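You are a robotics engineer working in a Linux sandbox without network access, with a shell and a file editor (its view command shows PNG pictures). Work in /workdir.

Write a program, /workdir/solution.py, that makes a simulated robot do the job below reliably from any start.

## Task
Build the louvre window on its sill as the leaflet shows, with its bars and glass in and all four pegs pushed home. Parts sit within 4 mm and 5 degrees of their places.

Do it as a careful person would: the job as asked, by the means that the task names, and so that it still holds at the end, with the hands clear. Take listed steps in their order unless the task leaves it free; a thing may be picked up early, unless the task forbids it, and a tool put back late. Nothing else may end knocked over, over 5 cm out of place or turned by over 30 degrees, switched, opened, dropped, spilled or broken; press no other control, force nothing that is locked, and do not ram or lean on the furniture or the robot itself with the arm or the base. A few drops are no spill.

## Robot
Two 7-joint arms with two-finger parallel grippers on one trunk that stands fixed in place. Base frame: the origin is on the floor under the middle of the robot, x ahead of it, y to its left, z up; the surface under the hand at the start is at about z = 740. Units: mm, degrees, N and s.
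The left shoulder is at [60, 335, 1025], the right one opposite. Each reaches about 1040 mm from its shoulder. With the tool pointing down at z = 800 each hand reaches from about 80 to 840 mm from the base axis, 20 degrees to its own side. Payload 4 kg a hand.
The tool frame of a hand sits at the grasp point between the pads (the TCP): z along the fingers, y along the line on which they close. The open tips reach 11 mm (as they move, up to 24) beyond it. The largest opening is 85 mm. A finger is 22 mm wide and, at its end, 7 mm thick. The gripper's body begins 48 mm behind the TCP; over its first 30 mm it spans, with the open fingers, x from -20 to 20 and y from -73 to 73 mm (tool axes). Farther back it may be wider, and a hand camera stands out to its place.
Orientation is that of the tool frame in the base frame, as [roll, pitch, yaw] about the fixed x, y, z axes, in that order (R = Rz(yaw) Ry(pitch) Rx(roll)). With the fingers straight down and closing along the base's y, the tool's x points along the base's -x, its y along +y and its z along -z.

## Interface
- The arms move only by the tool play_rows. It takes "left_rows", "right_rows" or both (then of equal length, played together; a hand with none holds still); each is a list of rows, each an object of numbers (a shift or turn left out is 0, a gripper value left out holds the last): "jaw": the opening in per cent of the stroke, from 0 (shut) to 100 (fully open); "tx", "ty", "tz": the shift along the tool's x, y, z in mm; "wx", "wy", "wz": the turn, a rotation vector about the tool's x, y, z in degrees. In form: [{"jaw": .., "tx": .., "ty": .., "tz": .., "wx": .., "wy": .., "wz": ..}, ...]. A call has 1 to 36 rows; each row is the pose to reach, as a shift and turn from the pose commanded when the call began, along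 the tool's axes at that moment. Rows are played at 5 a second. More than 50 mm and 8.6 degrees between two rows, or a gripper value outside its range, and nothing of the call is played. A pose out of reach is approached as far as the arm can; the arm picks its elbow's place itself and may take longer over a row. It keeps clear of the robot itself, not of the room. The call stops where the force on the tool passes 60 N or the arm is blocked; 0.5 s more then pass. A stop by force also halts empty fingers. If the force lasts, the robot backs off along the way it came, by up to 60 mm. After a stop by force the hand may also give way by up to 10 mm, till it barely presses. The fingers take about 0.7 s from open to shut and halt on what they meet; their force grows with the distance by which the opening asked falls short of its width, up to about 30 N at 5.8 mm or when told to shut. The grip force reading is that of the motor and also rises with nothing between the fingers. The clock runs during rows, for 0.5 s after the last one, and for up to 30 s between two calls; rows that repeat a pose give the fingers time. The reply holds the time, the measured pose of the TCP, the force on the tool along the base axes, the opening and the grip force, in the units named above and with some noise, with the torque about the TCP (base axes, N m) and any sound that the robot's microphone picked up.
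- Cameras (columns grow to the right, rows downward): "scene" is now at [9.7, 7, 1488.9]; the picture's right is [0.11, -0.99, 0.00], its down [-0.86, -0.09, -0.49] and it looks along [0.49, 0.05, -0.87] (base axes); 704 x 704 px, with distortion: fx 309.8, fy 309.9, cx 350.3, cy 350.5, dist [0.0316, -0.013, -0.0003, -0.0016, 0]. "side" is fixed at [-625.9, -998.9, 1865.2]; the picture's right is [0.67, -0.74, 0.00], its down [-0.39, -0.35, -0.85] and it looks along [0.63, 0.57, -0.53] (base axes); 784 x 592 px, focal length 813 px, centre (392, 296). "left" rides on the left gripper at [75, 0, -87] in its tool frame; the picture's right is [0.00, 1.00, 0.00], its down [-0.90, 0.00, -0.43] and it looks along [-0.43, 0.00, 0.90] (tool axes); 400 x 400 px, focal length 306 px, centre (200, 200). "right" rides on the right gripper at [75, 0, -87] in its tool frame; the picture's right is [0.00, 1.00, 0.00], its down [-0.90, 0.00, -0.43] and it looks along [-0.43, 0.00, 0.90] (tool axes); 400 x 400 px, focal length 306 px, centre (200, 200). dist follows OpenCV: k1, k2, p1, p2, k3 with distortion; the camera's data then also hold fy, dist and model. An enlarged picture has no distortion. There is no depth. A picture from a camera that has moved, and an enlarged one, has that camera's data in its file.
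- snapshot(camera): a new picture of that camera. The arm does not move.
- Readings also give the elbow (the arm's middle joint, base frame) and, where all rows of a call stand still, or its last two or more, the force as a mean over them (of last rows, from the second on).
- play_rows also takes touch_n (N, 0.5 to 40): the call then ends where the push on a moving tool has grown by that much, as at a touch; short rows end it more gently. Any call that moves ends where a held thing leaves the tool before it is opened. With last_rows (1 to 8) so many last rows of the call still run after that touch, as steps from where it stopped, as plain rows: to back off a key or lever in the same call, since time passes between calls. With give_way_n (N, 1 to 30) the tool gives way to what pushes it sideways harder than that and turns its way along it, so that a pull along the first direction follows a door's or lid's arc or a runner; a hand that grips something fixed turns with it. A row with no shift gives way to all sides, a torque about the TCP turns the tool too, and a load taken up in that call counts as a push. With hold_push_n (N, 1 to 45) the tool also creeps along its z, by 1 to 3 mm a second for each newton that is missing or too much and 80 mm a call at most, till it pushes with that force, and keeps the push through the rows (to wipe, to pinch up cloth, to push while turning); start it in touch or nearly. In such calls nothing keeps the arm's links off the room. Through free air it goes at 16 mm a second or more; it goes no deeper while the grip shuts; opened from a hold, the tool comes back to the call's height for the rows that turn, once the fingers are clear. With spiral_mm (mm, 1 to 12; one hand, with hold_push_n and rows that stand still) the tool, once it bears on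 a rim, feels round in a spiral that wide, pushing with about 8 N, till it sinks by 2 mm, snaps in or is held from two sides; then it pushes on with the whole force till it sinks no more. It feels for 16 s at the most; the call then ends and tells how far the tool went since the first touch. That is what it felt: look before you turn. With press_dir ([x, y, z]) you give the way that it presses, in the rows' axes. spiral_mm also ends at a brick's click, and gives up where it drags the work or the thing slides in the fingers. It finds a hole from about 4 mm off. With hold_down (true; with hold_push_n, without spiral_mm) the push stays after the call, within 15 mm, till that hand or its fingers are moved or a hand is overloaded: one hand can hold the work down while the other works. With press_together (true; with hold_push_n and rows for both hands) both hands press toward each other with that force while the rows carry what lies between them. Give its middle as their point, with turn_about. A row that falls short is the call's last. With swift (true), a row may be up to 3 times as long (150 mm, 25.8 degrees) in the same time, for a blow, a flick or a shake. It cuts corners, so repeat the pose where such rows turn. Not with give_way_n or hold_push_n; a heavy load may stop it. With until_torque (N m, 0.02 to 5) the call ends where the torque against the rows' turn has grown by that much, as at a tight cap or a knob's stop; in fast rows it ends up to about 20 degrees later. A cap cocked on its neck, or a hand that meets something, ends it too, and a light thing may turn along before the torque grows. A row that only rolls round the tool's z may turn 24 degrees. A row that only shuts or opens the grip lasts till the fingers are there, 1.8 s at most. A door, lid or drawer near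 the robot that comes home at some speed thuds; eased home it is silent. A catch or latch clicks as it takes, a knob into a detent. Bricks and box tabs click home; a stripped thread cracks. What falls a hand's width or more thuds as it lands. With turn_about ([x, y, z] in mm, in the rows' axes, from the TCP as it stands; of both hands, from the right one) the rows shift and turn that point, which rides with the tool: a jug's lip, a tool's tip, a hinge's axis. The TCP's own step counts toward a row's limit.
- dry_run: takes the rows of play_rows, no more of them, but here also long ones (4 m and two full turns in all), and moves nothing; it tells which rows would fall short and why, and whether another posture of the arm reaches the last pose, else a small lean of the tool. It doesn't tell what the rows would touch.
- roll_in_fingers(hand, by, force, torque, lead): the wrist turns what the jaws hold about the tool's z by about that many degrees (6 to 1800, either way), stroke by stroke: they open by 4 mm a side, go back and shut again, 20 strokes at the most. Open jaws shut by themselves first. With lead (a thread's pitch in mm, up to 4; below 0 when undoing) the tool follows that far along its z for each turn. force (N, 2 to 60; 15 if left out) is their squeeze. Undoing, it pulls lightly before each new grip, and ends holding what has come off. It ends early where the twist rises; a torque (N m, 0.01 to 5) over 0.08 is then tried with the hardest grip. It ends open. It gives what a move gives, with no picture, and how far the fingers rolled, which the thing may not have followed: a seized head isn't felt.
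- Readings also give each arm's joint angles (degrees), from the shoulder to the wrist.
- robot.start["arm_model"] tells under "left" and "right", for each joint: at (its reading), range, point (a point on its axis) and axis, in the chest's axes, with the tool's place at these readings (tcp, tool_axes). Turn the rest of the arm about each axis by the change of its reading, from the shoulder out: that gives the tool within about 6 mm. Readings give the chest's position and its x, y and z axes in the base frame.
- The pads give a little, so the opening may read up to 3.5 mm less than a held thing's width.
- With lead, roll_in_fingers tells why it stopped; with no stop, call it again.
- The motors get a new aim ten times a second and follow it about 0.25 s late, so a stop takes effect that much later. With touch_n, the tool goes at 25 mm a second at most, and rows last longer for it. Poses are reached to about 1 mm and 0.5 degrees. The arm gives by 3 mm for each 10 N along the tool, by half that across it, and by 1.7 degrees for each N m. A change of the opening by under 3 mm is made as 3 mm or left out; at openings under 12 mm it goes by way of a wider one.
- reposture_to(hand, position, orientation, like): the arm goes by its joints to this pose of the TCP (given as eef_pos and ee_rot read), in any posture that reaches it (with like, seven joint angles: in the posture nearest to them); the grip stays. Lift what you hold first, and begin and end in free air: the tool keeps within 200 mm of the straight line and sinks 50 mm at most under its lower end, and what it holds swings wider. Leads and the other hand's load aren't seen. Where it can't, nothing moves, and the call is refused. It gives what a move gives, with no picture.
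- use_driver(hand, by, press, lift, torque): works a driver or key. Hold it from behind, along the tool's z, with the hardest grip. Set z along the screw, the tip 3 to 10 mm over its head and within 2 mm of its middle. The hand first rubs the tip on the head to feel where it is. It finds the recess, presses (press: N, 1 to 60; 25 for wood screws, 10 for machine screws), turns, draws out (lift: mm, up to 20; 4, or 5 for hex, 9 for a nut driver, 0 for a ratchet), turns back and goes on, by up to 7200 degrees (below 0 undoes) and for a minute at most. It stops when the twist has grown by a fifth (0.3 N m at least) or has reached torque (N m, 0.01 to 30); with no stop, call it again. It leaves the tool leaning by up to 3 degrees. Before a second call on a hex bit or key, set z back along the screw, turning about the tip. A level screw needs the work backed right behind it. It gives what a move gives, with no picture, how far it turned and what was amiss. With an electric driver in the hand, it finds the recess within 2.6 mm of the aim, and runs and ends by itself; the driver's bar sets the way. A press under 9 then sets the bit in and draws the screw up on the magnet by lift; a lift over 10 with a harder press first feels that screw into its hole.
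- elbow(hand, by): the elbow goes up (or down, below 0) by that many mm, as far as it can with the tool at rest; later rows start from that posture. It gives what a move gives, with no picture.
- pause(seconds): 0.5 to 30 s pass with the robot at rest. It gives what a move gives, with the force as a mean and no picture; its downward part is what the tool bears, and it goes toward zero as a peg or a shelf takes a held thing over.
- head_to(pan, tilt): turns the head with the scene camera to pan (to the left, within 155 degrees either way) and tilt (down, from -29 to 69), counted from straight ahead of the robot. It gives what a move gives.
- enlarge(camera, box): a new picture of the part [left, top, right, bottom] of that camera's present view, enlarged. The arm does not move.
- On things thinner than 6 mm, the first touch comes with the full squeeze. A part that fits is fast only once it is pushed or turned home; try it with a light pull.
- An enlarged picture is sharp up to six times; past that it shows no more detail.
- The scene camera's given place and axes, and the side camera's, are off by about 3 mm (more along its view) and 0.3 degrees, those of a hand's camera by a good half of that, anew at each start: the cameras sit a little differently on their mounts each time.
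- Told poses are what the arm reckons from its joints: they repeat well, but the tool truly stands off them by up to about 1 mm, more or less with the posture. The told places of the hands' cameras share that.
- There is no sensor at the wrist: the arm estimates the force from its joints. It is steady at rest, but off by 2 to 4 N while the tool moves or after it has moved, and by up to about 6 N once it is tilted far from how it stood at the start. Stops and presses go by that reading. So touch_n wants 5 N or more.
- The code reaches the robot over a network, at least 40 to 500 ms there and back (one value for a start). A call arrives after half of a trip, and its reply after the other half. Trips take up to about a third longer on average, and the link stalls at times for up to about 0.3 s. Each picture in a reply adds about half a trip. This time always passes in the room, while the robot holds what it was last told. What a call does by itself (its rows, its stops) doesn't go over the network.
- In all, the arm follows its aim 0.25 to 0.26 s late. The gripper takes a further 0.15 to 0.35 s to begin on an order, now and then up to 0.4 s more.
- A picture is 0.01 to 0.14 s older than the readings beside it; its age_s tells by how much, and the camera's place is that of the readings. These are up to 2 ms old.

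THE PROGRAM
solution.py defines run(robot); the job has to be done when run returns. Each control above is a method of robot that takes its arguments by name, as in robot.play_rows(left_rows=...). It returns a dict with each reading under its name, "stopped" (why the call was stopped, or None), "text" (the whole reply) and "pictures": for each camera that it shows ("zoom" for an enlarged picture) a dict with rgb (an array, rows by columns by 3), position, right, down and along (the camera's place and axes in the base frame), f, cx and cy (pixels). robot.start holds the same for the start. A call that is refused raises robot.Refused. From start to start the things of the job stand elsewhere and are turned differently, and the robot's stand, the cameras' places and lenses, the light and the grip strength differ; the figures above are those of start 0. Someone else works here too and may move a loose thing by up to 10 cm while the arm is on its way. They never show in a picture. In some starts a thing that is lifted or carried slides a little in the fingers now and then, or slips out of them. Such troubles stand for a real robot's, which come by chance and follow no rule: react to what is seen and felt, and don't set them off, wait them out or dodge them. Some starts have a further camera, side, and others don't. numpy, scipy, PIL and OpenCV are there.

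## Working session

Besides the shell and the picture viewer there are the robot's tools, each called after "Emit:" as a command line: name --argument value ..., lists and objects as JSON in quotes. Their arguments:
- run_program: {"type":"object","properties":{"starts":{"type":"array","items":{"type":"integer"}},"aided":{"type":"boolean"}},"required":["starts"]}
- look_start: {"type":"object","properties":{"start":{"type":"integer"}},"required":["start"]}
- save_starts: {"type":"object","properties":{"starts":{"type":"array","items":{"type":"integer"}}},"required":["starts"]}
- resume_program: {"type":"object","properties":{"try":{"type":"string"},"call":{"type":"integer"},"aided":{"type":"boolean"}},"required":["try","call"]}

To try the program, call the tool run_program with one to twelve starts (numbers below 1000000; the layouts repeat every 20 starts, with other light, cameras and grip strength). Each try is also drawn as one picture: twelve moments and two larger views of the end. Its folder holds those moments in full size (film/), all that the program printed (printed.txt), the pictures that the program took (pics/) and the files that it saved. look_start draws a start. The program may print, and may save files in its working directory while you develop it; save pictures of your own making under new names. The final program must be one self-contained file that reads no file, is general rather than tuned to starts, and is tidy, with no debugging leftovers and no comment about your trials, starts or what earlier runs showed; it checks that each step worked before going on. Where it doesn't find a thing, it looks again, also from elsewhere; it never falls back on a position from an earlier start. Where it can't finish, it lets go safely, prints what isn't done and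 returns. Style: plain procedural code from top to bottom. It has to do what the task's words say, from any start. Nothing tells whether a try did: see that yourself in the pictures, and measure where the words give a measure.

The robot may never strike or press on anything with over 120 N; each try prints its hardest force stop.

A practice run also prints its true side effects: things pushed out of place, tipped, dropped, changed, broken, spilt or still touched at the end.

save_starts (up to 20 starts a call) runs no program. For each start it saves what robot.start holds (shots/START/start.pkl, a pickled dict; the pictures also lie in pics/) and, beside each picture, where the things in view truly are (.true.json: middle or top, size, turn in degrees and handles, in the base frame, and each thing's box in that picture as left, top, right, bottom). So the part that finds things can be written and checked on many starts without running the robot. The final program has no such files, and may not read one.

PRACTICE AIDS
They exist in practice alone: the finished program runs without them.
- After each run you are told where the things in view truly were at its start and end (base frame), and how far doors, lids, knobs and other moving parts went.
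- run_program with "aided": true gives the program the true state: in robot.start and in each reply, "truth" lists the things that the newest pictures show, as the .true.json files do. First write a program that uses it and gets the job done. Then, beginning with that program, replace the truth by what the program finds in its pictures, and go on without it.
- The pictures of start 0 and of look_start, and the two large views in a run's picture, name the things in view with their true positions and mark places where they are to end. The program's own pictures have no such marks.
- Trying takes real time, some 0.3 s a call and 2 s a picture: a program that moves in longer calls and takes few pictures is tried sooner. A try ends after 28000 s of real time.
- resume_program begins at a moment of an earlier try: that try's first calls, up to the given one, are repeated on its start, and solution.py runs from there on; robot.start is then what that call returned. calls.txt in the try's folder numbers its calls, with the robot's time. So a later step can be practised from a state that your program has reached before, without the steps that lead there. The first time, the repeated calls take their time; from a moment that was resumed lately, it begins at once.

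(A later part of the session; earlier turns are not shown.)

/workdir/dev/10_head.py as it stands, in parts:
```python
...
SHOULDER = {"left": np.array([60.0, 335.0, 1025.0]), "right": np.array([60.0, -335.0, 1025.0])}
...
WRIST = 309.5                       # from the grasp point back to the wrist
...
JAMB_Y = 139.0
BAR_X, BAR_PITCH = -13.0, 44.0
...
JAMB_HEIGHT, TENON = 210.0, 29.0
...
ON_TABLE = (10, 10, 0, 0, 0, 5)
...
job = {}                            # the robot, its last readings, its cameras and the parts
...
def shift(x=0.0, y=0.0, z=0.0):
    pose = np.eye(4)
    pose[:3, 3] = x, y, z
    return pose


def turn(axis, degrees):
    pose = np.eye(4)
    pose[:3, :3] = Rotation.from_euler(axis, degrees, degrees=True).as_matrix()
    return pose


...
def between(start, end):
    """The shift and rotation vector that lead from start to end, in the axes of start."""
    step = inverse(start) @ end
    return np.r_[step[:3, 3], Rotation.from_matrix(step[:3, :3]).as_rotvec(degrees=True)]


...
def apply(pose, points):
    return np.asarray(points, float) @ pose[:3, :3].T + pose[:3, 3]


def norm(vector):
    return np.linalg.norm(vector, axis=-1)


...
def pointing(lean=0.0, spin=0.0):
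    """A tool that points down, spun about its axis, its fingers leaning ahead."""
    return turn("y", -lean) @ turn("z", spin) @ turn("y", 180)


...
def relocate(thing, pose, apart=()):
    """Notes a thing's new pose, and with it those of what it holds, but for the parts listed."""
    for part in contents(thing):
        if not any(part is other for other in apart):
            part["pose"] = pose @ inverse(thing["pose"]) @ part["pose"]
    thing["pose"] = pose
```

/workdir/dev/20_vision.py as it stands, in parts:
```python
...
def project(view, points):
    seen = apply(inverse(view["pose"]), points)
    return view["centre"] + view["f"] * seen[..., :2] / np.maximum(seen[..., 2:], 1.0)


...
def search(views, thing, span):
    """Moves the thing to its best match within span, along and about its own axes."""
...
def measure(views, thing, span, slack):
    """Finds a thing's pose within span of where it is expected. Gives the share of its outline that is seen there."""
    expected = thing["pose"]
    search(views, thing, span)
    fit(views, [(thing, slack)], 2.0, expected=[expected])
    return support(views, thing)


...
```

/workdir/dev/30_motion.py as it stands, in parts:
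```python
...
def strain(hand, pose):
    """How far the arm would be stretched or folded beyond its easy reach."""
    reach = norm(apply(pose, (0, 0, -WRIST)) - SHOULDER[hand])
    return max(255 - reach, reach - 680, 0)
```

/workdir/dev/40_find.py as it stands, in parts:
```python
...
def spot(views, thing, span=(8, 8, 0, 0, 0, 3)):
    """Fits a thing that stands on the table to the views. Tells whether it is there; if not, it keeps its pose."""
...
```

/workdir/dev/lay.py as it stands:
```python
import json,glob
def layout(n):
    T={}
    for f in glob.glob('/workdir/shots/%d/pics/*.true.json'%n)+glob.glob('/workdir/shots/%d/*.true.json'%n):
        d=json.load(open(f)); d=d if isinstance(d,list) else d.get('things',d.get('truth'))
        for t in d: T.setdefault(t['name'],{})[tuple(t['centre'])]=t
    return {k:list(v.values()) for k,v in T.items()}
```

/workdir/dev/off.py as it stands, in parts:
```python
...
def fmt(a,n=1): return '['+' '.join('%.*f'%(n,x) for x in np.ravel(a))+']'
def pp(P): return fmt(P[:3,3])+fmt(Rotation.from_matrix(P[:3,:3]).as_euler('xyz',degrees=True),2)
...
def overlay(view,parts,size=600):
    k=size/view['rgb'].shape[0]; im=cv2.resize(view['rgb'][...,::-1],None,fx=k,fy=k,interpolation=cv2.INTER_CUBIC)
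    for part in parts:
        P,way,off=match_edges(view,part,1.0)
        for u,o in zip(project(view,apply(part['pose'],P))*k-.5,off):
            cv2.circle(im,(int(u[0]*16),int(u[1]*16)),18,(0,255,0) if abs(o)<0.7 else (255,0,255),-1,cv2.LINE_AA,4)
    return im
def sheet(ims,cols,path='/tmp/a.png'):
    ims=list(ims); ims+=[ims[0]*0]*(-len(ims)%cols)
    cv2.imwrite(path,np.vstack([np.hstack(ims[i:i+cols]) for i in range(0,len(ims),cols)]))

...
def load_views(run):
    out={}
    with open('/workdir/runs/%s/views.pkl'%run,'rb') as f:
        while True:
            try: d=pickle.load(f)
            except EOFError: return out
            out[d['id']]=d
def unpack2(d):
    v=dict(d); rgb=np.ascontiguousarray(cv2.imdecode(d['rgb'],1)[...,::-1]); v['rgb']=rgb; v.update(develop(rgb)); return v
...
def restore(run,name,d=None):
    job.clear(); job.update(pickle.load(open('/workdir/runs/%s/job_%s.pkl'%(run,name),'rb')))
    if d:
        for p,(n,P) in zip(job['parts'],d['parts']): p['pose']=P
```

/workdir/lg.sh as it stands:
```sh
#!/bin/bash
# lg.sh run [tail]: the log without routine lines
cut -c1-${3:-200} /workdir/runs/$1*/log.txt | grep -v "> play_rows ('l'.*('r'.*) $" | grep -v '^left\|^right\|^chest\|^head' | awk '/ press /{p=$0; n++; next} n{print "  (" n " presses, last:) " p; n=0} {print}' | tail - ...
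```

View /tmp/m.png

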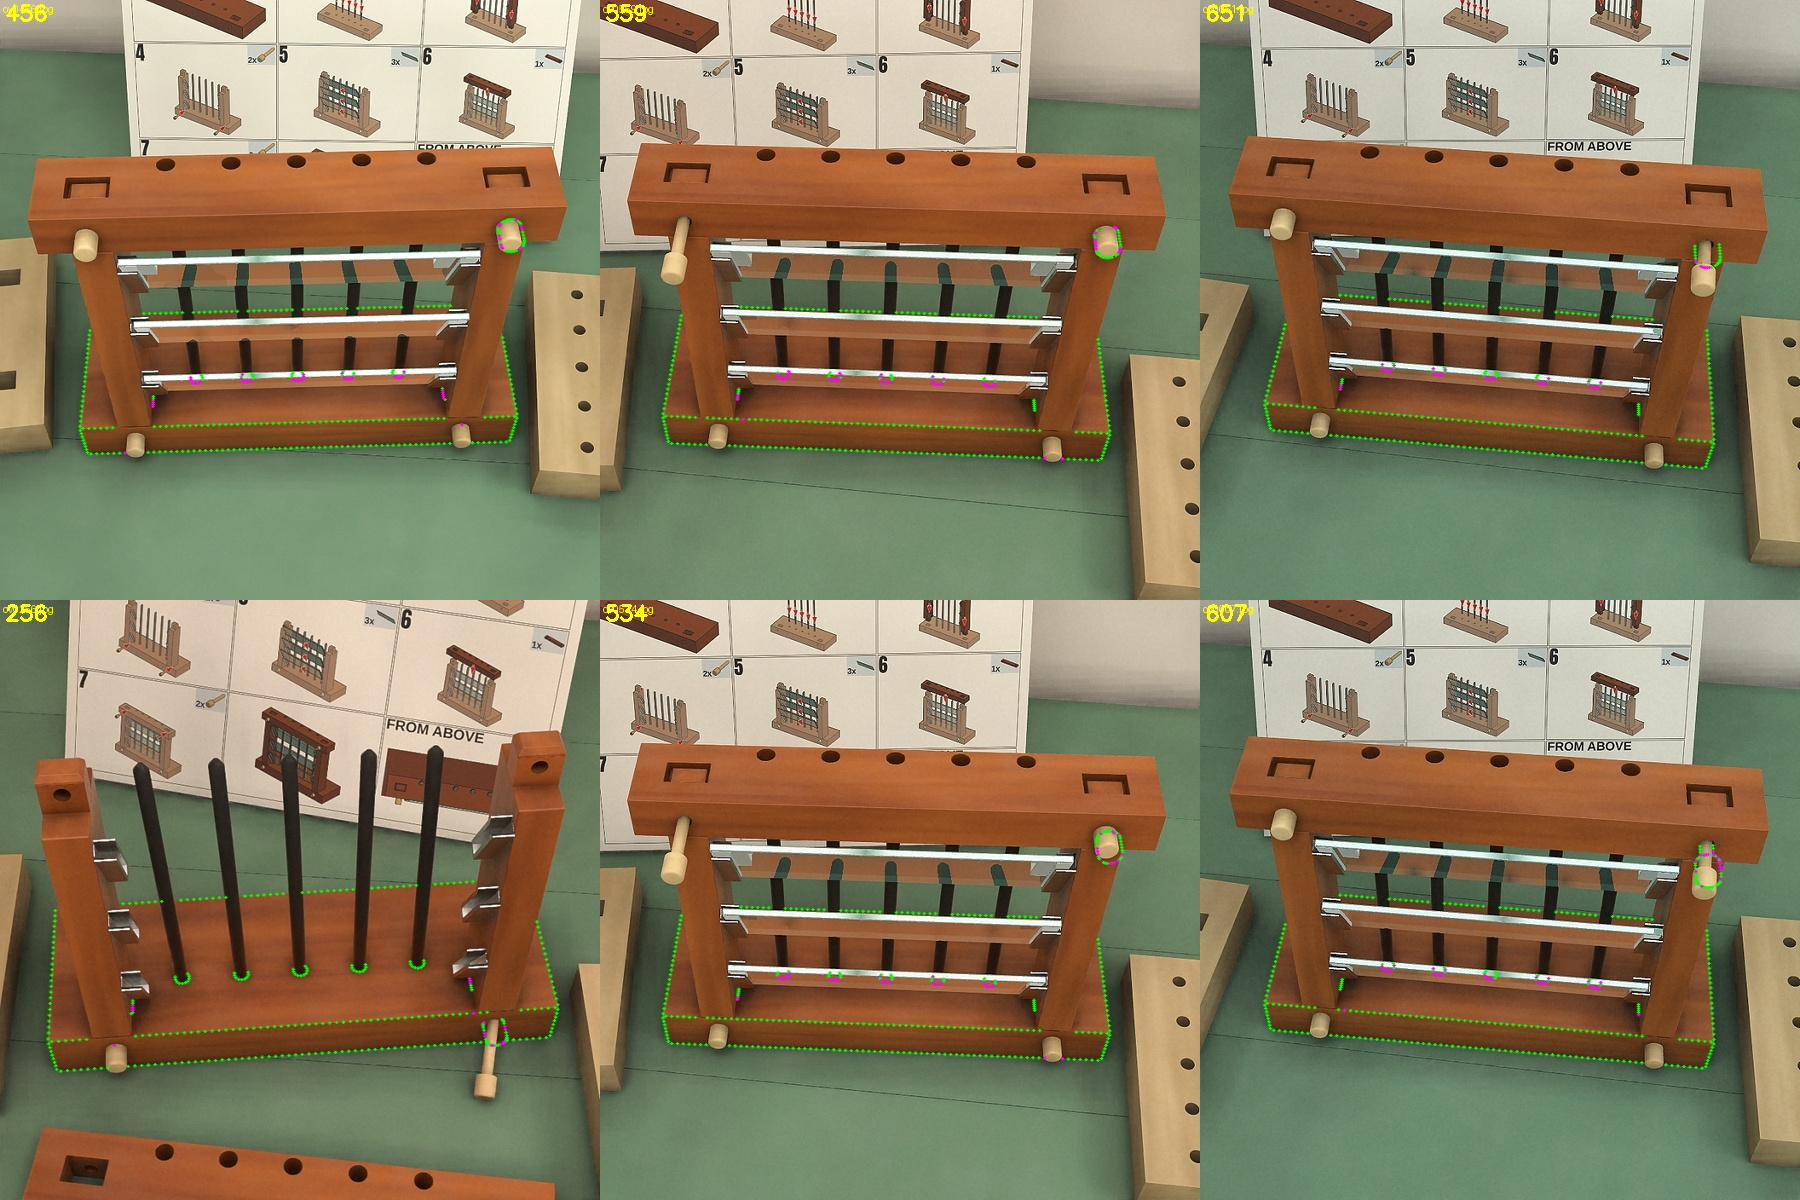

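```bash
cd /workdir && cat > /tmp/pegchk.py <<'E'
exec(open('/workdir/dev/off.py').read())
import re
for s in (41,42,43,44,46,47,48,51):
    run='026_start%d'%s; V=load_views(run); name=None
    for l in open('/workdir/runs/%s/log.txt'%run):
        m=re.search(r'SAVE (\S+)',l)
        if m: name=m.group(1)
        m=re.match(r'\d+ inspect peg (\d+) (\[.*?\])',l)
        if not m: continue
        d=V[int(m.group(1))]; restore(run,name,d); v=[unpack2(d)]
        sill=job['sill']; rail=job['rail']; head='head' in name; side=1 if 'left' in name else -1
        beam=rail if head else sill
        seat=shift(-29 if head else -62,side*JAMB_Y,-16 if head else -15)
        peg=min([p for p in job['parts'] if p['name']=='peg'],key=lambda p:norm(p['pose'][:3,3]-(beam['pose']@seat)[:3,3]))
        peg['holder']=sill
        spot(v,sill) if 0 else measure(v,sill,(8,8,0,0,0,3),ON_TABLE)
        r=''
        if head:
            b=rail['pose']; sr=measure(v,rail,(4,4,2,1,1,1),(2,2,.3,.3,.3,.5)); r=fmt(between(b,rail['pose']))+'%.2f'%sr
        res=[]
        for out in range(0,50,7):
            relocate(peg,beam['pose']@seat@shift(-out)); play=np.array((4,1.5,1,0,3,3.))*[1,1,1,1,out/49,out/49]
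            sp=measure(v,peg,play,play/2+.3); res.append((sp,between(beam['pose']@seat,peg['pose'])))
        best=max(res,key=lambda x:x[0])
        print(s,name,m.group(1),m.group(2)[:16],'rail',r,'->',fmt(best[1]),fmt([x[0] for x in res],2))
E
python /tmp/pegchk.py
```

```text
41 left_sill_peg 220 [-3.9 0.6 -0.2 - rail  -> [-3.9 0.7 -0.2 -0.0 -0.0 -0.0] [1.00 1.00 0.72 0.46 0.35 0.34 0.21 0.33]
42 left_sill_peg 220 [-0.5 0.5 0.0 0. rail  -> [-0.5 0.5 -0.0 -0.0 -0.0 -0.0] [1.00 1.00 0.55 0.42 0.31 0.18 0.11 0.12]
42 right_sill_peg 264 [-0.4 0.5 -0.1 0 rail  -> [-0.5 0.5 -0.1 0.0 -0.0 -0.0] [0.98 0.95 0.65 0.62 0.30 0.31 0.31 0.23]
42 left_head_peg 417 [1.0 0.8 0.3 0.0 rail [0.7 0.4 0.0 0.1 -0.0 -0.2]1.00 -> [0.0 0.5 0.1 -0.0 0.0 -0.0] [1.00 1.00 0.63 0.56 0.55 0.53 0.34 0.54]
42 right_head_peg 456 [-0.7 0.6 -0.3 0 rail [0.4 1.1 0.0 0.1 -0.0 -0.1]0.99 -> [-1.1 0.9 -0.3 0.0 -0.0 -0.0] [1.00 1.00 0.42 0.54 0.59 0.59 0.56 0.49]
43 left_sill_peg 213 [0.0 -0.1 -0.0 0 rail  -> [-0.0 -0.1 -0.0 0.0 -0.0 0.0] [1.00 1.00 0.65 0.35 0.50 0.44 0.15 0.37]
43 right_sill_peg 263 [0.2 -0.2 0.1 0. rail  -> [0.2 -0.3 0.0 0.0 0.0 0.0] [1.00 0.75 0.62 0.41 0.23 0.24 0.11 0.29]
43 left_head_peg 438 [-38.0 1.5 0.1 0 rail [0.5 1.1 0.0 0.0 -0.0 -0.0]0.99 -> [-38.2 0.6 -0.3 -0.0 -0.1 0.1] [0.51 0.72 0.65 0.60 0.84 1.00 1.00 0.65]
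43 left_head_peg 465 [-36.2 1.8 0.3 0 rail [0.6 1.4 0.0 0.0 -0.0 -0.0]0.99 -> [-36.3 0.7 -0.1 -0.0 -0.0 -0.0] [0.67 0.77 0.71 0.67 0.72 1.00 1.00 0.60]
43 left_head_peg 491 [-35.7 1.7 0.4 0 rail [0.6 1.4 0.0 0.0 -0.0 -0.0]0.99 -> [-35.9 0.6 -0.0 -0.0 -0.0 -0.1] [0.74 0.81 0.67 0.67 0.62 1.00 0.97 0.62]
43 right_head_peg 534 [-5.0 0.3 0.1 -0 rail [0.1 1.5 -0.0 -0.0 -0.0 0.3]0.97 -> [-0.9 0.5 -0.2 0.0 -0.0 -0.0] [1.00 1.00 0.60 0.52 0.42 0.41 0.35 0.35]
43 right_head_peg 559 [0.3 0.9 -0.2 -0 rail [-0.0 1.6 -0.0 -0.0 -0.0 0.3]0.98 -> [-0.6 0.4 -0.2 0.0 -0.0 -0.0] [1.00 1.00 0.60 0.43 0.40 0.35 0.36 0.30]
44 left_sill_peg 228 [-0.1 0.2 -0.0 0 rail  -> [-0.1 0.2 -0.0 0.0 -0.0 -0.0] [1.00 1.00 0.50 0.57 0.30 0.25 0.21 0.14]
44 right_sill_peg 277 [-0.5 -0.1 -0.0  rail  -> [-0.5 -0.2 -0.0 0.0 -0.0 0.0] [0.98 0.98 0.53 0.40 0.42 0.41 0.30 0.20]
44 left_head_peg 513 [-0.2 0.6 0.1 0. rail [0.9 0.5 0.0 -0.0 -0.0 0.0]1.00 -> [-0.8 0.3 -0.1 -0.0 -0.0 -0.0] [1.00 1.00 0.60 0.52 0.45 0.28 0.25 0.47]
44 right_head_peg 557 [0.2 0.6 -0.2 0. rail [0.3 1.5 -0.0 -0.1 -0.0 0.3]0.98 -> [-1.2 -0.1 -0.1 -0.0 -0.0 0.0] [1.00 1.00 0.62 0.52 0.52 0.67 0.59 0.54]
46 left_sill_peg 193 [-31.5 0.5 -0.2  rail  -> [-31.5 0.5 -0.2 -0.0 -0.0 -0.1] [0.72 0.55 0.73 0.76 1.00 1.00 0.76 0.57]
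46 left_sill_peg 226 [0.7 -0.4 -0.0 - rail  -> [0.7 -0.5 -0.0 -0.0 -0.0 0.0] [1.00 0.75 0.43 0.39 0.31 0.21 0.15 0.20]
46 right_sill_peg 288 [-0.4 0.1 -0.1 - rail  -> [-0.4 0.2 -0.1 -0.0 -0.0 -0.0] [1.00 1.00 0.65 0.61 0.32 0.38 0.33 0.23]
46 left_head_peg 564 [-0.3 0.2 0.0 0. rail [0.3 0.5 -0.0 0.0 -0.0 -0.1]1.00 -> [-0.7 -0.2 -0.1 0.0 -0.0 0.0] [1.00 1.00 0.66 0.46 0.39 0.44 0.31 0.39]
46 right_head_peg 607 [-15.2 0.4 -0.2  rail [-0.2 0.1 -0.0 -0.0 0.0 0.1]1.00 -> [-15.4 0.7 -0.2 -0.0 -0.0 -0.0] [0.52 0.46 0.63 0.48 0.37 0.45 0.45 0.54]
46 right_head_peg 629 [-14.5 0.0 -0.1  rail [-0.1 0.6 -0.0 -0.0 0.0 0.1]1.00 -> [-14.7 0.7 -0.2 -0.0 -0.0 -0.0] [0.72 0.65 0.79 0.39 0.33 0.44 0.42 0.43]
46 right_head_peg 651 [1.5 0.1 0.1 -0. rail [-0.1 0.7 -0.0 -0.0 0.0 0.1]1.00 -> [0.6 0.2 0.0 0.0 0.0 -0.0] [0.76 0.57 0.68 0.45 0.45 0.40 0.38 0.51]
47 left_sill_peg 210 [-0.4 -0.7 -0.2  rail  -> [-0.4 -0.8 -0.2 -0.0 -0.0 0.0] [1.00 1.00 0.49 0.30 0.41 0.42 0.14 0.19]
47 right_sill_peg 256 [0.5 0.1 0.0 0.0 rail  -> [0.3 0.2 0.0 0.0 -0.0 -0.0] [0.72 0.40 0.35 0.39 0.32 0.27 0.37 0.44]
47 left_head_peg 502 [0.7 0.1 0.1 -0. rail [1.2 0.3 0.0 0.0 -0.0 -0.0]0.99 -> [-0.4 -0.1 -0.1 -0.0 0.0 0.0] [1.00 1.00 0.67 0.61 0.34 0.42 0.39 0.36]
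47 right_head_peg 546 [1.0 0.6 -0.1 0. rail [1.1 1.5 0.0 -0.0 -0.0 0.2]0.96 -> [-0.8 -0.1 -0.1 -0.0 -0.0 0.0] [1.00 1.00 0.32 0.41 0.38 0.28 0.28 0.16]
48 left_sill_peg 222 [-0.1 -0.2 -0.1  rail  -> [-0.1 -0.2 -0.0 0.0 -0.0 0.0] [1.00 1.00 0.50 0.52 0.18 0.20 0.19 0.22]
48 right_sill_peg 272 [-0.6 -0.3 0.0 0 rail  -> [-0.5 -0.3 -0.0 0.0 -0.0 0.0] [0.98 0.98 0.61 0.47 0.25 0.20 0.20 0.26]
48 left_head_peg 461 [0.1 0.6 0.1 0.0 rail [0.3 0.5 -0.0 0.1 0.0 -0.2]0.99 -> [-0.6 0.2 -0.1 0.0 0.0 -0.0] [1.00 1.00 0.65 0.59 0.45 0.41 0.43 0.60]
48 right_head_peg 509 [-0.7 0.1 -0.1 - rail [-0.2 0.6 -0.0 -0.0 0.0 0.1]1.00 -> [-1.0 -0.2 -0.1 -0.0 -0.0 0.0] [1.00 1.00 0.32 0.49 0.39 0.28 0.24 0.29]
51 left_sill_peg 214 [-0.1 0.1 0.0 0. rail  -> [-0.1 0.1 0.0 0.0 -0.0 0.0] [0.98 0.98 0.42 0.26 0.21 0.21 0.12 0.11]
51 right_sill_peg 263 [-0.4 0.3 -0.1 0 rail  -> [-0.4 0.3 -0.1 0.0 -0.0 -0.0] [1.00 1.00 0.53 0.27 0.27 0.33 0.18 0.20]
51 left_head_peg 415 [0.1 -0.0 -0.0 - rail [0.8 0.6 0.0 0.0 -0.0 -0.1]0.99 -> [-0.5 -0.3 -0.2 -0.0 -0.0 0.0] [1.00 1.00 0.40 0.25 0.31 0.23 0.20 0.14]
51 right_head_peg 459 [0.5 1.0 -0.0 -0 rail [0.6 1.2 0.0 -0.0 0.0 0.3]0.98 -> [-0.7 0.3 -0.1 0.0 0.0 -0.0] [1.00 1.00 0.69 0.65 0.42 0.54 0.45 0.49]
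```

```bash
cd /workdir && cat > /tmp/pegchk2.py <<'E'
exec(open('/workdir/dev/off.py').read())
ims=[]
for run,name,i in (('026_start46','right_head_peg',607),('026_start46','right_head_peg',651),('026_start47','right_sill_peg',256)):
    V=load_views(run); d=V[i]; restore(run,name,d); v=[unpack2(d)]
    sill=job['sill']; rail=job['rail']; head='head' in name; side=1 if 'left' in name else -1
    beam=rail if head else sill
    seat=shift(-29 if head else -62,side*JAMB_Y,-16 if head else -15)
    peg=min([p for p in job['parts'] if p['name']=='peg'],key=lambda p:norm(p['pose'][:3,3]-(beam['pose']@seat)[:3,3]))
    peg['holder']=sill
    measure(v,sill,(8,8,0,0,0,3),ON_TABLE)
    if head: measure(v,rail,(4,4,2,1,1,1),(2,2,.3,.3,.3,.5))
    res=[]
    for out in range(0,64,4):
        relocate(peg,beam['pose']@seat@shift(-out)); play=np.array((4,3,3,0,3,3.))
        sp=measure(v,peg,play,play/2+.3); res.append((sp,between(beam['pose']@seat,peg['pose']),peg['pose']))
    best=max(res,key=lambda x:x[0]); peg['pose']=best[2]
    print(run,fmt(best[1]),fmt([x[0] for x in res],2))
    im=overlay(v[0],[peg],2400); u=(project(v[0],apply(beam['pose']@seat,(-25,0,0)))*2400/v[0]['size']).astype(int)
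    im=np.pad(im,((250,250),(250,250),(0,0))); ims.append(im[u[1]:u[1]+500,u[0]:u[0]+500])
sheet(ims,3,'/tmp/m.png')
E
python /tmp/pegchk2.py; sed -n '/SAVE right_head_peg/,$p' runs/026_start46/log.txt | grep -v "> play_rows ('l'.*('r'.*) $" | cut -c1-190 | head -90
```

```text
026_start46 [-23.5 2.6 -2.6 -0.0 -0.3 -0.4] [0.60 0.50 0.58 0.74 0.54 0.79 0.73 0.75 0.61 0.51 0.49 0.44 0.35 0.47 0.59 0.45]
026_start46 [-22.0 2.8 -1.7 -0.0 -0.2 -0.3] [0.60 0.57 0.61 0.64 0.82 0.83 0.78 0.57 0.47 0.50 0.54 0.45 0.51 0.55 0.47 0.41]
026_start47 [-1.2 0.1 -0.5 -0.0 -0.1 -0.1] [0.79 0.77 0.40 0.61 0.28 0.46 0.44 0.43 0.39 0.42 0.31 0.42 0.49 0.33 0.41 0.26]
564 ==== SAVE right_head_peg call 564
566 spot peg block [566] [544.3 -350.9 777.0][-0.00 0.00 -5.62] [-0.4 -0.3 -0.0 0.0 0.0 0.3] 0.75
568 grip peg [-1.3 0.1 0.0 -0.1 0.1 0.2] [-3.3, 37.1, -12.5, 120.3, 47.8, 13.9, 122.6]
569 aside [0.0 0.0 0.0] roll 0
573 backed [12.0 -1.4 -2.1] [-0.4 -0.8 1.3] [15.9, 49.1, -43.5, 47.7, 18.5, 77.7, 43.1] [364.9, 250.9, 1302.8]
576 sight [575, 576] [-1.4 -0.4 -0.3 0.1 0.4 0.2] held [1.00 0.00] anchors [1.00 0.99] True ['[0.2 -0.5 0.3]', '[-0.2 -0.4 -0.0]']
578 lined [-0.36 -0.33 0.10] [-0.05 0.11 0.08] [1.8, 18.1, -47.1, 98.6, 26.5, 60.9, 124.1]
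578 in [-35.37 -0.39 0.19 -0.05 0.11 0.08] [0.5 -1.1 -0.4]
579    > play_rows ('r', '[450.9 -92.9 1016.8]', '[-1.0 -1.3 -1.2]', 14.4) stopped in row 11 (right hand): TOUCH
580 in [-20.62 -0.30 -0.22 -0.25 0.41 0.23] [-1.1 -1.4 -0.5]
584 press [0.0 0.0 0.0 0.0 0.0 0.0] [0.0 0.0 0.0 0.0 0.0 0.0] [0.0 0.0 0.0 0.0 0.0 0.0] [-179.7, -19.2, -88.4] [180.0, 19.8, -178.6]
585 press [0.0 0.0 0.0 2.0 -0.7 -0.2] [0.0 0.0 0.0 0.2 0.8 0.2] [0.1 -0.1 0.0 -1.5 -0.2 0.4] [-179.7, -19.2, -88.4] [180.0, 19.8, -178.6]
586 press [0.0 0.0 0.0 6.2 0.1 0.1] [0.0 -0.0 -0.0 0.2 0.4 0.1] [0.2 -0.3 0.1 -0.6 0.0 -0.3] [-179.7, -19.2, -88.4] [180.0, 19.8, -178.6]
587 press [-0.1 0.0 0.1 9.2 0.2 0.1] [0.1 -0.1 -0.1 1.4 0.5 -0.0] [0.1 -0.2 0.0 -4.1 -1.0 0.1] [-179.7, -19.2, -88.4] [-180.0, 19.7, -178.5]
588 press [1.8 0.7 0.7 11.4 0.6 -0.3] [-1.6 -0.8 -0.7 3.4 0.1 0.4] [2.2 -0.2 0.3 -7.7 -0.5 -0.6] [-179.5, -19.3, -88.3] [-179.9, 19.4, -178.5]
589 press [2.0 1.1 1.0 12.3 0.7 -1.9] [-4.6 -1.6 -1.3 5.0 -0.1 2.0] [6.6 -0.8 1.1 -11.1 0.1 -0.9] [-179.4, -19.4, -88.2] [-179.9, 19.1, -178.4]
590 press [2.1 1.4 1.2 13.0 0.7 -1.8] [-7.7 -2.7 -1.9 7.1 -0.1 2.7] [11.5 -1.3 2.4 -16.2 0.8 -0.6] [-179.1, -19.4, -88.0] [-179.8, 18.7, -178.2]
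591 press [0.3 1.4 1.3 15.3 1.3 -1.5] [-9.1 -3.7 -2.2 7.6 -0.6 3.3] [14.6 -1.0 2.4 -16.0 0.6 0.0] [-179.0, -19.4, -88.0] [-179.9, 18.6, -178.2]
592 press [1.7 1.5 1.6 17.2 1.1 -1.0] [-11.0 -4.7 -2.8 9.9 -0.6 3.5] [17.1 -0.8 3.4 -19.6 -0.1 -0.1] [-178.8, -19.4, -87.9] [-179.8, 18.4, -178.1]
593 press [2.1 1.7 2.0 17.8 1.2 -0.9] [-13.9 -5.9 -3.5 12.0 -0.8 3.9] [20.6 -0.4 2.8 -23.9 0.8 -1.0] [-178.6, -19.4, -87.8] [-179.7, 18.1, -178.0]
594 press [1.1 1.6 2.7 18.1 1.3 -2.1] [-16.1 -6.9 -4.8 14.1 -1.0 5.4] [24.9 0.1 3.9 -27.5 0.4 -1.4] [-178.3, -19.4, -87.7] [-179.7, 17.8, -177.9]
595 press [-0.9 0.7 2.2 22.6 2.2 0.1] [-15.8 -6.9 -5.1 13.1 -2.0 4.1] [25.2 -0.3 4.9 -26.9 0.7 -0.7] [-178.4, -19.4, -87.8] [-179.8, 17.9, -178.0]
596 press [0.6 0.5 2.1 26.5 1.0 -0.6] [-16.0 -7.2 -5.3 13.5 -1.2 4.7] [23.7 0.6 5.3 -26.7 0.2 -0.3] [-178.3, -19.4, -87.8] [-179.7, 17.8, -178.0]
597 press [1.0 0.7 2.2 29.6 1.4 -0.4] [-17.3 -7.7 -5.7 14.6 -1.5 4.7] [25.4 0.7 5.6 -29.1 -0.8 0.4] [-178.3, -19.5, -87.7] [-179.7, 17.7, -177.9]
598 press [1.5 1.2 2.8 30.9 1.7 -0.4] [-19.3 -8.5 -6.6 17.5 -1.9 5.0] [28.0 1.2 4.9 -33.7 -2.3 0.2] [-178.1, -19.5, -87.6] [-179.6, 17.4, -177.8]
599 press [1.3 1.7 2.9 31.1 2.2 -0.2] [-21.4 -9.6 -7.3 20.3 -2.9 5.1] [31.6 0.6 5.7 -37.5 -2.7 0.1] [-177.9, -19.5, -87.5] [-179.9, 16.9, -178.0]
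600 press [0.7 1.7 2.8 30.7 2.6 -0.1] [-22.8 -10.6 -7.8 23.3 -4.2 5.1] [32.7 1.3 6.9 -38.5 -2.7 0.5] [-177.9, -19.5, -87.5] [179.9, 16.4, -178.4]
601 press [-0.5 1.0 2.6 30.3 3.5 -0.3] [-22.7 -10.7 -8.0 26.1 -6.1 5.5] [33.2 2.7 6.8 -39.6 -3.3 2.0] [-177.9, -19.4, -87.5] [179.5, 16.0, -178.7]
602 eased [-0.1 1.5 2.1 28.5 3.2 -0.6] [2.8 -1.9 -0.6 -3.6 0.7 1.1]
607 spot sill [607] [567.7 48.9 780.0][-0.00 -0.00 1.51] [-0.0 0.1 -0.0 -0.0 -0.0 -0.0] 0.88
607 inspect peg 607 [-15.2 0.4 -0.2 0.0 -0.0 -0.0] [0.54 0.52 0.63 0.48 0.44 0.35 0.47 0.45]
609 backed [11.8 -1.1 -3.0] [-0.5 0.3 0.7] [16.3, 48.9, -42.2, 47.7, 17.6, 77.7, 43.3] [363.1, 249.1, 1305.0]
612 press [0.0 0.0 0.0 0.0 0.0 0.0] [0.0 0.0 0.0 0.0 0.0 0.0] [0.0 0.0 0.0 0.0 0.0 0.0] [-179.9, -19.0, -88.2] [179.7, 20.1, -178.0]
613 press [0.4 0.2 0.2 1.2 0.0 0.1] [-0.4 -0.2 -0.2 1.0 0.1 -0.1] [1.1 -0.1 0.1 -3.8 -0.7 0.5] [-179.9, -19.0, -88.2] [179.8, 19.9, -178.0]
614 press [1.3 1.0 0.4 2.1 0.1 0.3] [-1.9 -1.1 -0.5 3.1 -0.0 -0.3] [3.5 -0.6 0.4 -7.1 -1.4 1.9] [-179.8, -19.0, -88.1] [179.9, 19.8, -178.0]
615 press [1.4 1.1 0.5 2.5 0.1 0.4] [-4.0 -1.9 -0.7 4.9 -0.2 -0.2] [6.7 -0.9 1.2 -10.0 -0.9 1.9] [-179.6, -19.0, -88.0] [179.9, 19.6, -177.9]
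616 press [1.6 1.3 1.0 3.3 0.4 0.1] [-6.3 -2.8 -1.3 6.6 -0.5 0.2] [10.4 -1.0 1.4 -13.6 -2.1 1.8] [-179.7, -19.2, -88.0] [179.9, 19.3, -177.8]
617 press [2.1 1.9 1.8 4.0 0.6 -0.3] [-9.2 -4.3 -2.4 8.7 -1.0 0.8] [14.5 -1.3 1.7 -18.7 -2.1 2.3] [-179.4, -19.2, -87.9] [180.0, 19.1, -178.0]
618 press [1.8 2.0 1.8 3.9 0.7 -0.3] [-12.1 -5.7 -3.0 11.2 -1.5 1.3] [19.2 -1.8 1.6 -24.0 -2.1 1.6] [-179.1, -19.2, -87.8] [-179.9, 18.7, -177.9]
619 press [1.8 1.9 1.9 4.2 0.6 -0.2] [-14.9 -7.0 -3.8 13.3 -1.9 1.6] [23.2 -0.3 2.4 -29.6 -2.3 2.8] [-178.9, -19.2, -87.7] [-179.9, 18.4, -177.7]
620 press [1.6 2.0 2.0 4.3 0.6 -0.1] [-17.4 -8.2 -4.5 15.7 -2.3 2.0] [27.4 -0.9 3.6 -32.9 -2.5 1.9] [-178.8, -19.3, -87.6] [-179.8, 18.1, -177.6]
621 press [1.6 2.1 2.4 4.5 0.4 0.0] [-19.9 -9.6 -5.4 18.0 -2.5 2.3] [31.3 -0.9 3.6 -37.3 -2.0 2.1] [-178.6, -19.3, -87.5] [-179.8, 17.9, -177.5]
622 press [1.5 2.2 2.6 5.0 0.4 0.1] [-22.2 -11.1 -6.2 19.9 -2.7 2.5] [33.6 0.0 4.8 -40.1 -3.4 3.7] [-178.4, -19.3, -87.4] [-179.7, 17.6, -177.6]
623 press [0.6 2.0 2.5 4.5 0.6 -0.1] [-23.6 -12.2 -6.7 23.2 -3.2 3.2] [35.9 1.0 5.4 -40.4 -6.4 3.5] [-178.2, -19.3, -87.4] [179.9, 16.9, -178.1]
624 eased [1.1 2.8 2.0 3.0 0.9 0.0] [1.1 -1.5 -1.4 -2.1 -1.3 0.0]
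629 spot sill [629] [567.7 48.9 780.0][-0.00 -0.00 1.52] [0.0 -0.0 -0.0 0.0 -0.0 0.0] 0.88
629 inspect peg 629 [-14.5 0.0 -0.1 -0.0 -0.0 -0.0] [0.44 0.50 0.62 0.43 0.45 0.41 0.43 0.38]
631 backed [11.8 -0.7 -3.4] [-0.8 0.2 1.4] [16.2, 48.9, -42.1, 47.6, 17.2, 77.8, 43.8] [363.8, 249.0, 1303.9]
634 press [0.0 0.0 0.0 0.0 0.0 0.0] [0.0 0.0 0.0 0.0 0.0 0.0] [0.0 0.0 0.0 0.0 0.0 0.0] [179.9, -19.1, -88.5] [-179.9, 19.7, -178.3]
635 press [0.4 0.2 0.2 0.9 -0.1 0.1] [-0.4 -0.2 -0.2 1.3 0.2 -0.1] [1.1 0.2 0.1 -2.8 -0.7 1.1] [-180.0, -19.1, -88.5] [-179.8, 19.5, -178.3]
636 press [1.1 0.8 0.7 1.9 0.2 0.4] [-1.7 -0.9 -0.8 3.0 -0.1 -0.3] [3.4 -0.5 -0.1 -5.8 -1.4 1.6] [-179.9, -19.1, -88.3] [-179.8, 19.4, -178.2]
637 press [1.6 0.9 0.8 2.5 0.4 0.6] [-3.9 -1.5 -1.3 4.9 -0.5 -0.4] [6.0 -0.1 1.2 -9.6 -1.5 2.1] [-179.7, -19.2, -88.2] [-179.7, 19.2, -178.1]
638 press [1.7 1.4 1.2 2.9 0.8 0.6] [-6.4 -2.5 -1.9 6.8 -1.2 -0.4] [10.2 -0.6 1.4 -13.6 -1.5 3.2] [-179.5, -19.2, -88.1] [-179.8, 18.9, -178.0]
639 press [2.0 1.9 2.0 3.5 0.9 0.0] [-9.3 -3.9 -3.1 8.7 -1.7 0.4] [14.3 -0.4 2.2 -18.4 -1.2 4.6] [-179.3, -19.2, -87.9] [-179.7, 18.7, -178.0]
640 press [1.6 1.9 2.1 3.3 1.0 0.0] [-11.9 -5.1 -3.8 11.4 -2.2 1.1] [18.8 -1.3 1.4 -22.2 -1.9 3.6] [-179.1, -19.2, -87.8] [-179.7, 18.3, -177.9]
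641 press [2.2 1.9 2.2 4.0 0.8 0.2] [-15.0 -6.3 -4.8 13.1 -2.6 1.4] [22.3 -1.1 1.9 -27.4 -1.7 4.7] [-178.9, -19.3, -87.7] [-179.6, 18.1, -177.7]
642 press [1.7 1.9 2.5 3.9 0.6 0.3] [-17.8 -7.6 -5.9 15.5 -2.8 1.9] [27.2 -0.6 3.1 -31.7 -1.2 3.5] [-178.6, -19.3, -87.6] [-179.6, 17.7, -177.6]
643 press [1.6 2.0 2.5 4.4 0.3 0.4] [-20.3 -8.9 -6.7 17.6 -2.7 2.2] [31.1 -0.3 5.2 -35.7 -2.0 4.4] [-178.4, -19.3, -87.5] [-179.5, 17.5, -177.5]
644 press [1.3 2.2 2.6 4.7 0.5 0.6] [-22.5 -10.3 -7.3 20.1 -3.1 2.5] [33.5 1.0 5.1 -37.5 -3.4 3.8] [-178.3, -19.3, -87.5] [-179.6, 17.1, -177.7]
645 press [0.4 2.1 2.8 4.5 0.7 0.4] [-23.6 -11.4 -8.0 23.1 -3.7 3.0] [35.0 2.0 6.2 -39.5 -4.8 5.1] [-178.2, -19.3, -87.5] [-179.9, 16.6, -178.2]
646 eased [1.0 2.2 2.3 3.1 1.1 0.4] [2.9 -1.0 -2.0 -4.2 -0.6 0.9]
651 spot sill [651] [567.7 48.9 780.0][-0.00 -0.00 1.51] [-0.0 0.0 -0.0 -0.0 -0.0 -0.0] 0.88
651 inspect peg 651 [1.5 0.1 0.1 -0.0 0.0 -0.0] [0.72 0.64 0.52 0.54 0.37 0.43 0.53 0.34]
```

View /tmp/m.png

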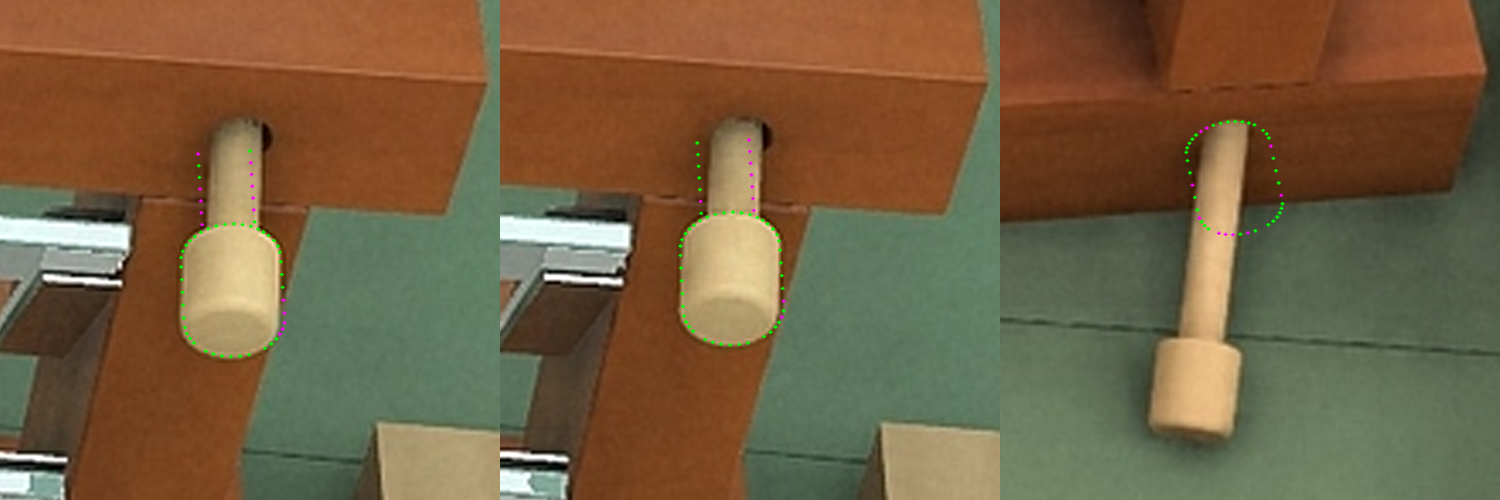

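View /workdir/start0/pics/000_side.png

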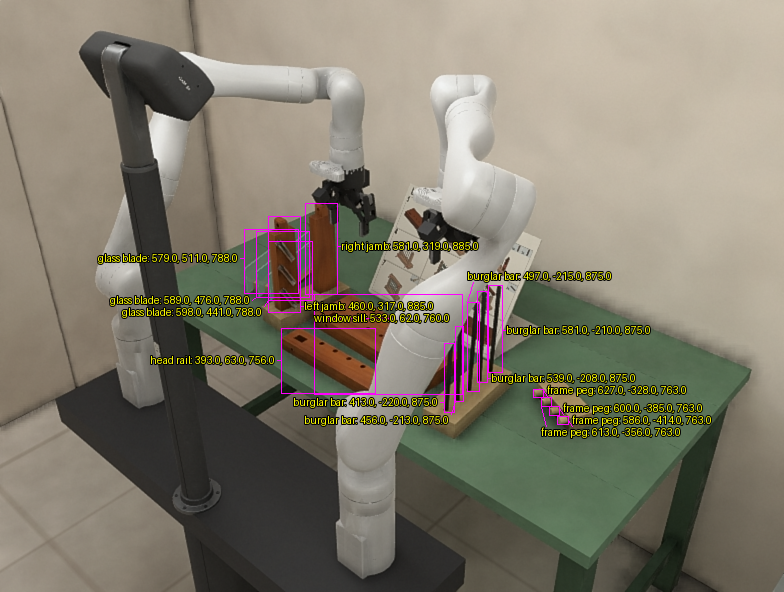

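```bash
cd /workdir && cat > /tmp/a.py <<'E'
exec(open('/workdir/dev/off.py').read()); exec(open('/workdir/dev/lay.py').read())
for n in range(20):
    T=layout(n); s=T['window sill'][0]; S=shift(*s['centre'][:2],780)@turn('z',(s['yaw']+90+90)%180-90)
    out=[]
    for lean in (15,20):
        out.append([max(strain('left',S@shift(x,y,TENON+40)@shift(z=217)@pointing(lean)) for x in (-125,-33)) for y in (139,-139)])
    bar=max(strain('right',S@shift(BAR_X,88,40+242)@turn('z',10)@pointing(22)),0)
    w=[apply(S@shift(-62,y,226)@turn('x',r)@shift(-60,0,-1)@pointing(55)@shift(11,0,-24),(0,0,-WRIST)) for y,r in((139,19),(-139,0))]
    print(n,pp(S),fmt(out,0),'bar %.0f'%bar,fmt(w[0],0),fmt(w[1],0),fmt([norm(x-SHOULDER['right']) for x in w],0))
E
python /tmp/a.py; for n in bar jamb "glass blade" "head rail"; do echo $n; grep -h "inspect $n" runs/026*/log.txt | sed 's/.*inspect [a-z ]*[0-9]* //; s/[][]//g' | python -c "
import sys,numpy as np
a=np.loadtxt(sys.stdin); np.set_printoptions(precision=2,suppress=True); print(len(a),a.min(0),a.max(0))"; done; ./lg.sh 026_start45 12 260; ./lg.sh 026_start50 12 260; ./lg.sh 026_start40 12 260
```

```text
0 [533.0 62.0 780.0][0.00 0.00 -3.00] [0 0 0 0] bar 0 [136 163 1177] [125 -56 1187] [526 329]
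1 [602.0 60.0 780.0][0.00 0.00 -2.00] [0 1 0 0] bar 25 [204 154 1177] [196 -65 1187] [532 343]
2 [553.0 41.0 780.0][0.00 0.00 5.00] [0 2 0 0] bar 0 [146 86 1177] [165 -132 1187] [456 280]
3 [591.0 38.0 780.0][0.00 0.00 3.00] [0 21 0 3] bar 0 [186 97 1177] [197 -122 1187] [475 301]
4 [567.0 55.0 780.0][0.00 0.00 8.00] [0 9 0 0] bar 0 [158 78 1177] [189 -139 1187] [451 286]
5 [527.0 60.0 780.0][0.00 0.00 -1.00] [0 0 0 0] bar 0 [127 147 1177] [123 -72 1187] [510 315]
6 [592.0 39.0 780.0][0.00 0.00 -2.00] [0 8 0 0] bar 6 [194 133 1177] [186 -86 1187] [510 323]
7 [584.0 49.0 780.0][0.00 0.00 -1.00] [0 0 0 0] bar 5 [184 136 1177] [180 -83 1187] [510 323]
8 [574.0 56.0 780.0][0.00 0.00 10.00] [0 18 0 2] bar 0 [165 65 1177] [203 -151 1187] [441 284]
9 [564.0 63.0 780.0][0.00 0.00 1.00] [0 0 0 0] bar 0 [161 136 1177] [165 -83 1187] [505 318]
10 [595.0 43.0 780.0][0.00 0.00 -18.00] [0 0 0 0] bar 46 [238 243 1177] [170 35 1187] [624 419]
11 [598.0 46.0 780.0][0.00 0.00 -5.00] [0 0 0 0] bar 20 [205 161 1177] [186 -57 1187] [538 345]
12 [541.0 48.0 780.0][0.00 0.00 0.00] [0 0 0 0] bar 0 [140 128 1177] [140 -91 1187] [494 304]
13 [594.0 41.0 780.0][0.00 0.00 -1.00] [0 10 0 0] bar 6 [194 128 1177] [190 -91 1187] [505 321]
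14 [549.0 54.0 780.0][0.00 0.00 0.00] [0 0 0 0] bar 0 [148 134 1177] [148 -85 1187] [501 311]
15 [559.0 60.0 780.0][0.00 0.00 -8.00] [0 0 0 0] bar 14 [173 195 1177] [142 -22 1187] [563 362]
16 [561.0 52.0 780.0][0.00 0.00 10.00] [0 13 0 0] bar 0 [152 61 1177] [190 -155 1187] [434 275]
17 [602.0 67.0 780.0][0.00 0.00 3.00] [0 10 0 0] bar 19 [197 126 1177] [208 -93 1187] [504 327]
18 [545.0 67.0 780.0][0.00 0.00 -1.00] [0 0 0 0] bar 0 [145 154 1177] [141 -65 1187] [519 325]
19 [577.0 61.0 780.0][0.00 0.00 -7.00] [0 0 0 0] bar 22 [188 189 1177] [162 -28 1187] [561 362]
bar
209 [ 0.   -0.1  -0.   -1.6  -1.6  -0.    0.75] [ 0.   0.1 -0.   1.6  1.8 -0.   1. ]
jamb
18 [-0.2  -0.8  -2.   -0.3   0.2  -0.5   0.87] [-0.    0.6  -0.6   0.1   0.5   0.4   0.93]
glass blade
21 [-0.9  -1.4  -0.   -0.   -0.4  -0.4   0.99] [-0.3  1.  -0.   0.1 -0.1  0.3  1. ]
head rail
7 [-0.1  -1.   -0.7  -0.1  -0.1  -0.1   0.99] [ 1.2  0.6 -0.2  0.  -0.   0.2  1. ]
6 spot head rail [6] [370.0 40.0 772.0][-0.00 -0.00 -0.50] [0.1 0.0 -0.0 -0.0 0.0 0.0] 0.99
7 spot bar rack [7] [545.1 -216.5 780.0][-0.00 0.00 -6.94] [25.1 3.5 0.0 -0.0 0.0 -6.9] 0.95
8 spot bar rack [8] [545.3 -216.5 780.0][-0.00 0.00 -6.92] [0.2 -0.0 0.0 -0.0 0.0 0.0] 0.99
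9 spot peg block [9] [637.8 -362.3 777.0][0.00 -0.00 -15.99] [117.8 -22.3 0.0 0.0 -0.0 -16.0] 0.84
10 spot peg block [10] [637.9 -362.3 777.0][0.00 -0.00 -16.05] [0.1 0.1 0.0 -0.0 -0.0 -0.1] 0.90
11 spot jamb stand [11] [503.6 321.3 780.0][0.00 0.00 1.77] [-16.4 21.3 -0.0 0.0 0.0 1.8] 0.80
12 spot jamb stand [12] [503.8 321.5 780.0][0.00 0.00 1.73] [0.2 0.2 -0.0 0.0 0.0 -0.0] 0.84
14 SHORT right [1.3 -7.8 -2.0 -0.1 -0.1 1.1] [175.6, -38.9, 96.8, 74.9, 39.0, 97.4, 123.1]
16 SHORT right [-103.5 -59.2 24.7 -4.0 13.8 -27.4] [175.4, -39.5, 94.3, 75.8, 40.7, 97.6, 119.7]
16 TROUBLE the right arm did not get where it was sent
16 time_s: 16.9
16 ==== SAVE trouble call 16
140 in [0.24 -0.04 34.01 -0.47 -0.04 0.01] [-1.9 -1.2 -4.0]
141 in [0.43 0.49 -0.49 -0.18 -0.04 -0.01] [-2.7 0.1 4.6]
143 SHORT left [1.8 0.1 3.5 -0.1 0.0 0.1] [154.8, -38.0, 110.3, 77.3, 40.9, 73.7, 156.1]
145 spot sill [145] [594.9 42.7 780.0][-0.00 -0.00 -17.53] [-0.0 0.1 0.0 -0.0 -0.0 0.0] 1.00
145 inspect jamb 145 [-0.1 0.1 -1.4 -0.3 0.4 0.1] [0.91]
145 ==== SAVE right_jamb call 145
147 spot jamb stand [147] [462.1 306.5 780.0][0.00 0.00 -2.13] [-0.7 0.1 -0.0 0.0 0.0 0.0] 1.00
149 grip jamb [-0.0 0.3 0.7 -0.0 0.2 -0.1] [131.1, -26.3, 109.6, 103.6, 34.7, 56.3, 148.7]
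152 SHORT left [91.7 56.8 -24.2 0.1 -0.4 0.1] [175.3, -42.5, 90.8, 88.0, 56.4, 84.6, 113.9]
152 TROUBLE the left arm did not get where it was sent
152 time_s: 254.3
152 ==== SAVE trouble call 152
118 sight [117, 118] [-0.5 0.5 0.4 -0.0 0.1 0.0] held [1.00 1.00] anchors [0.98 1.00] True ['[0.1 0.4 -0.0]', '[0.1 0.1 -0.2]']
119 lined [-0.02 -0.53 -0.10] [0.03 0.03 0.15] [19.3, 24.3, -31.6, 87.4, 32.1, 58.1, 124.7]
119 in [-0.07 -0.52 34.90 0.03 0.03 0.15] [0.3 0.3 -2.0]
120    > play_rows ('r', '[517.9 -26.7 1020.3]', '[3.2 -0.9 -0.2]', 0.0) stopped in row 8 (right hand): TOUCH
120 ASTRAY bar 5 the bar slipped out of the fingers
120 ==== SAVE astray120 call 120
123    > play_rows ('r', '[514.8 -26.3 1088.2]', '[-1.0 -0.8 0.2]', 0.0) stopped in row 3 (right hand): the held thing left the tool
124 SHORT right [135.7 364.7 91.9 -6.9 -21.5 -34.9] [18.7, 22.2, -33.2, 79.0, 29.2, 67.3, 129.2]
124 TROUBLE the right arm did not get where it was sent
124 time_s: 243.5
stopped in row 3 (right hand): the held thing left the tool; the commanded pose is now the measured one
124 ==== SAVE trouble call 124
```

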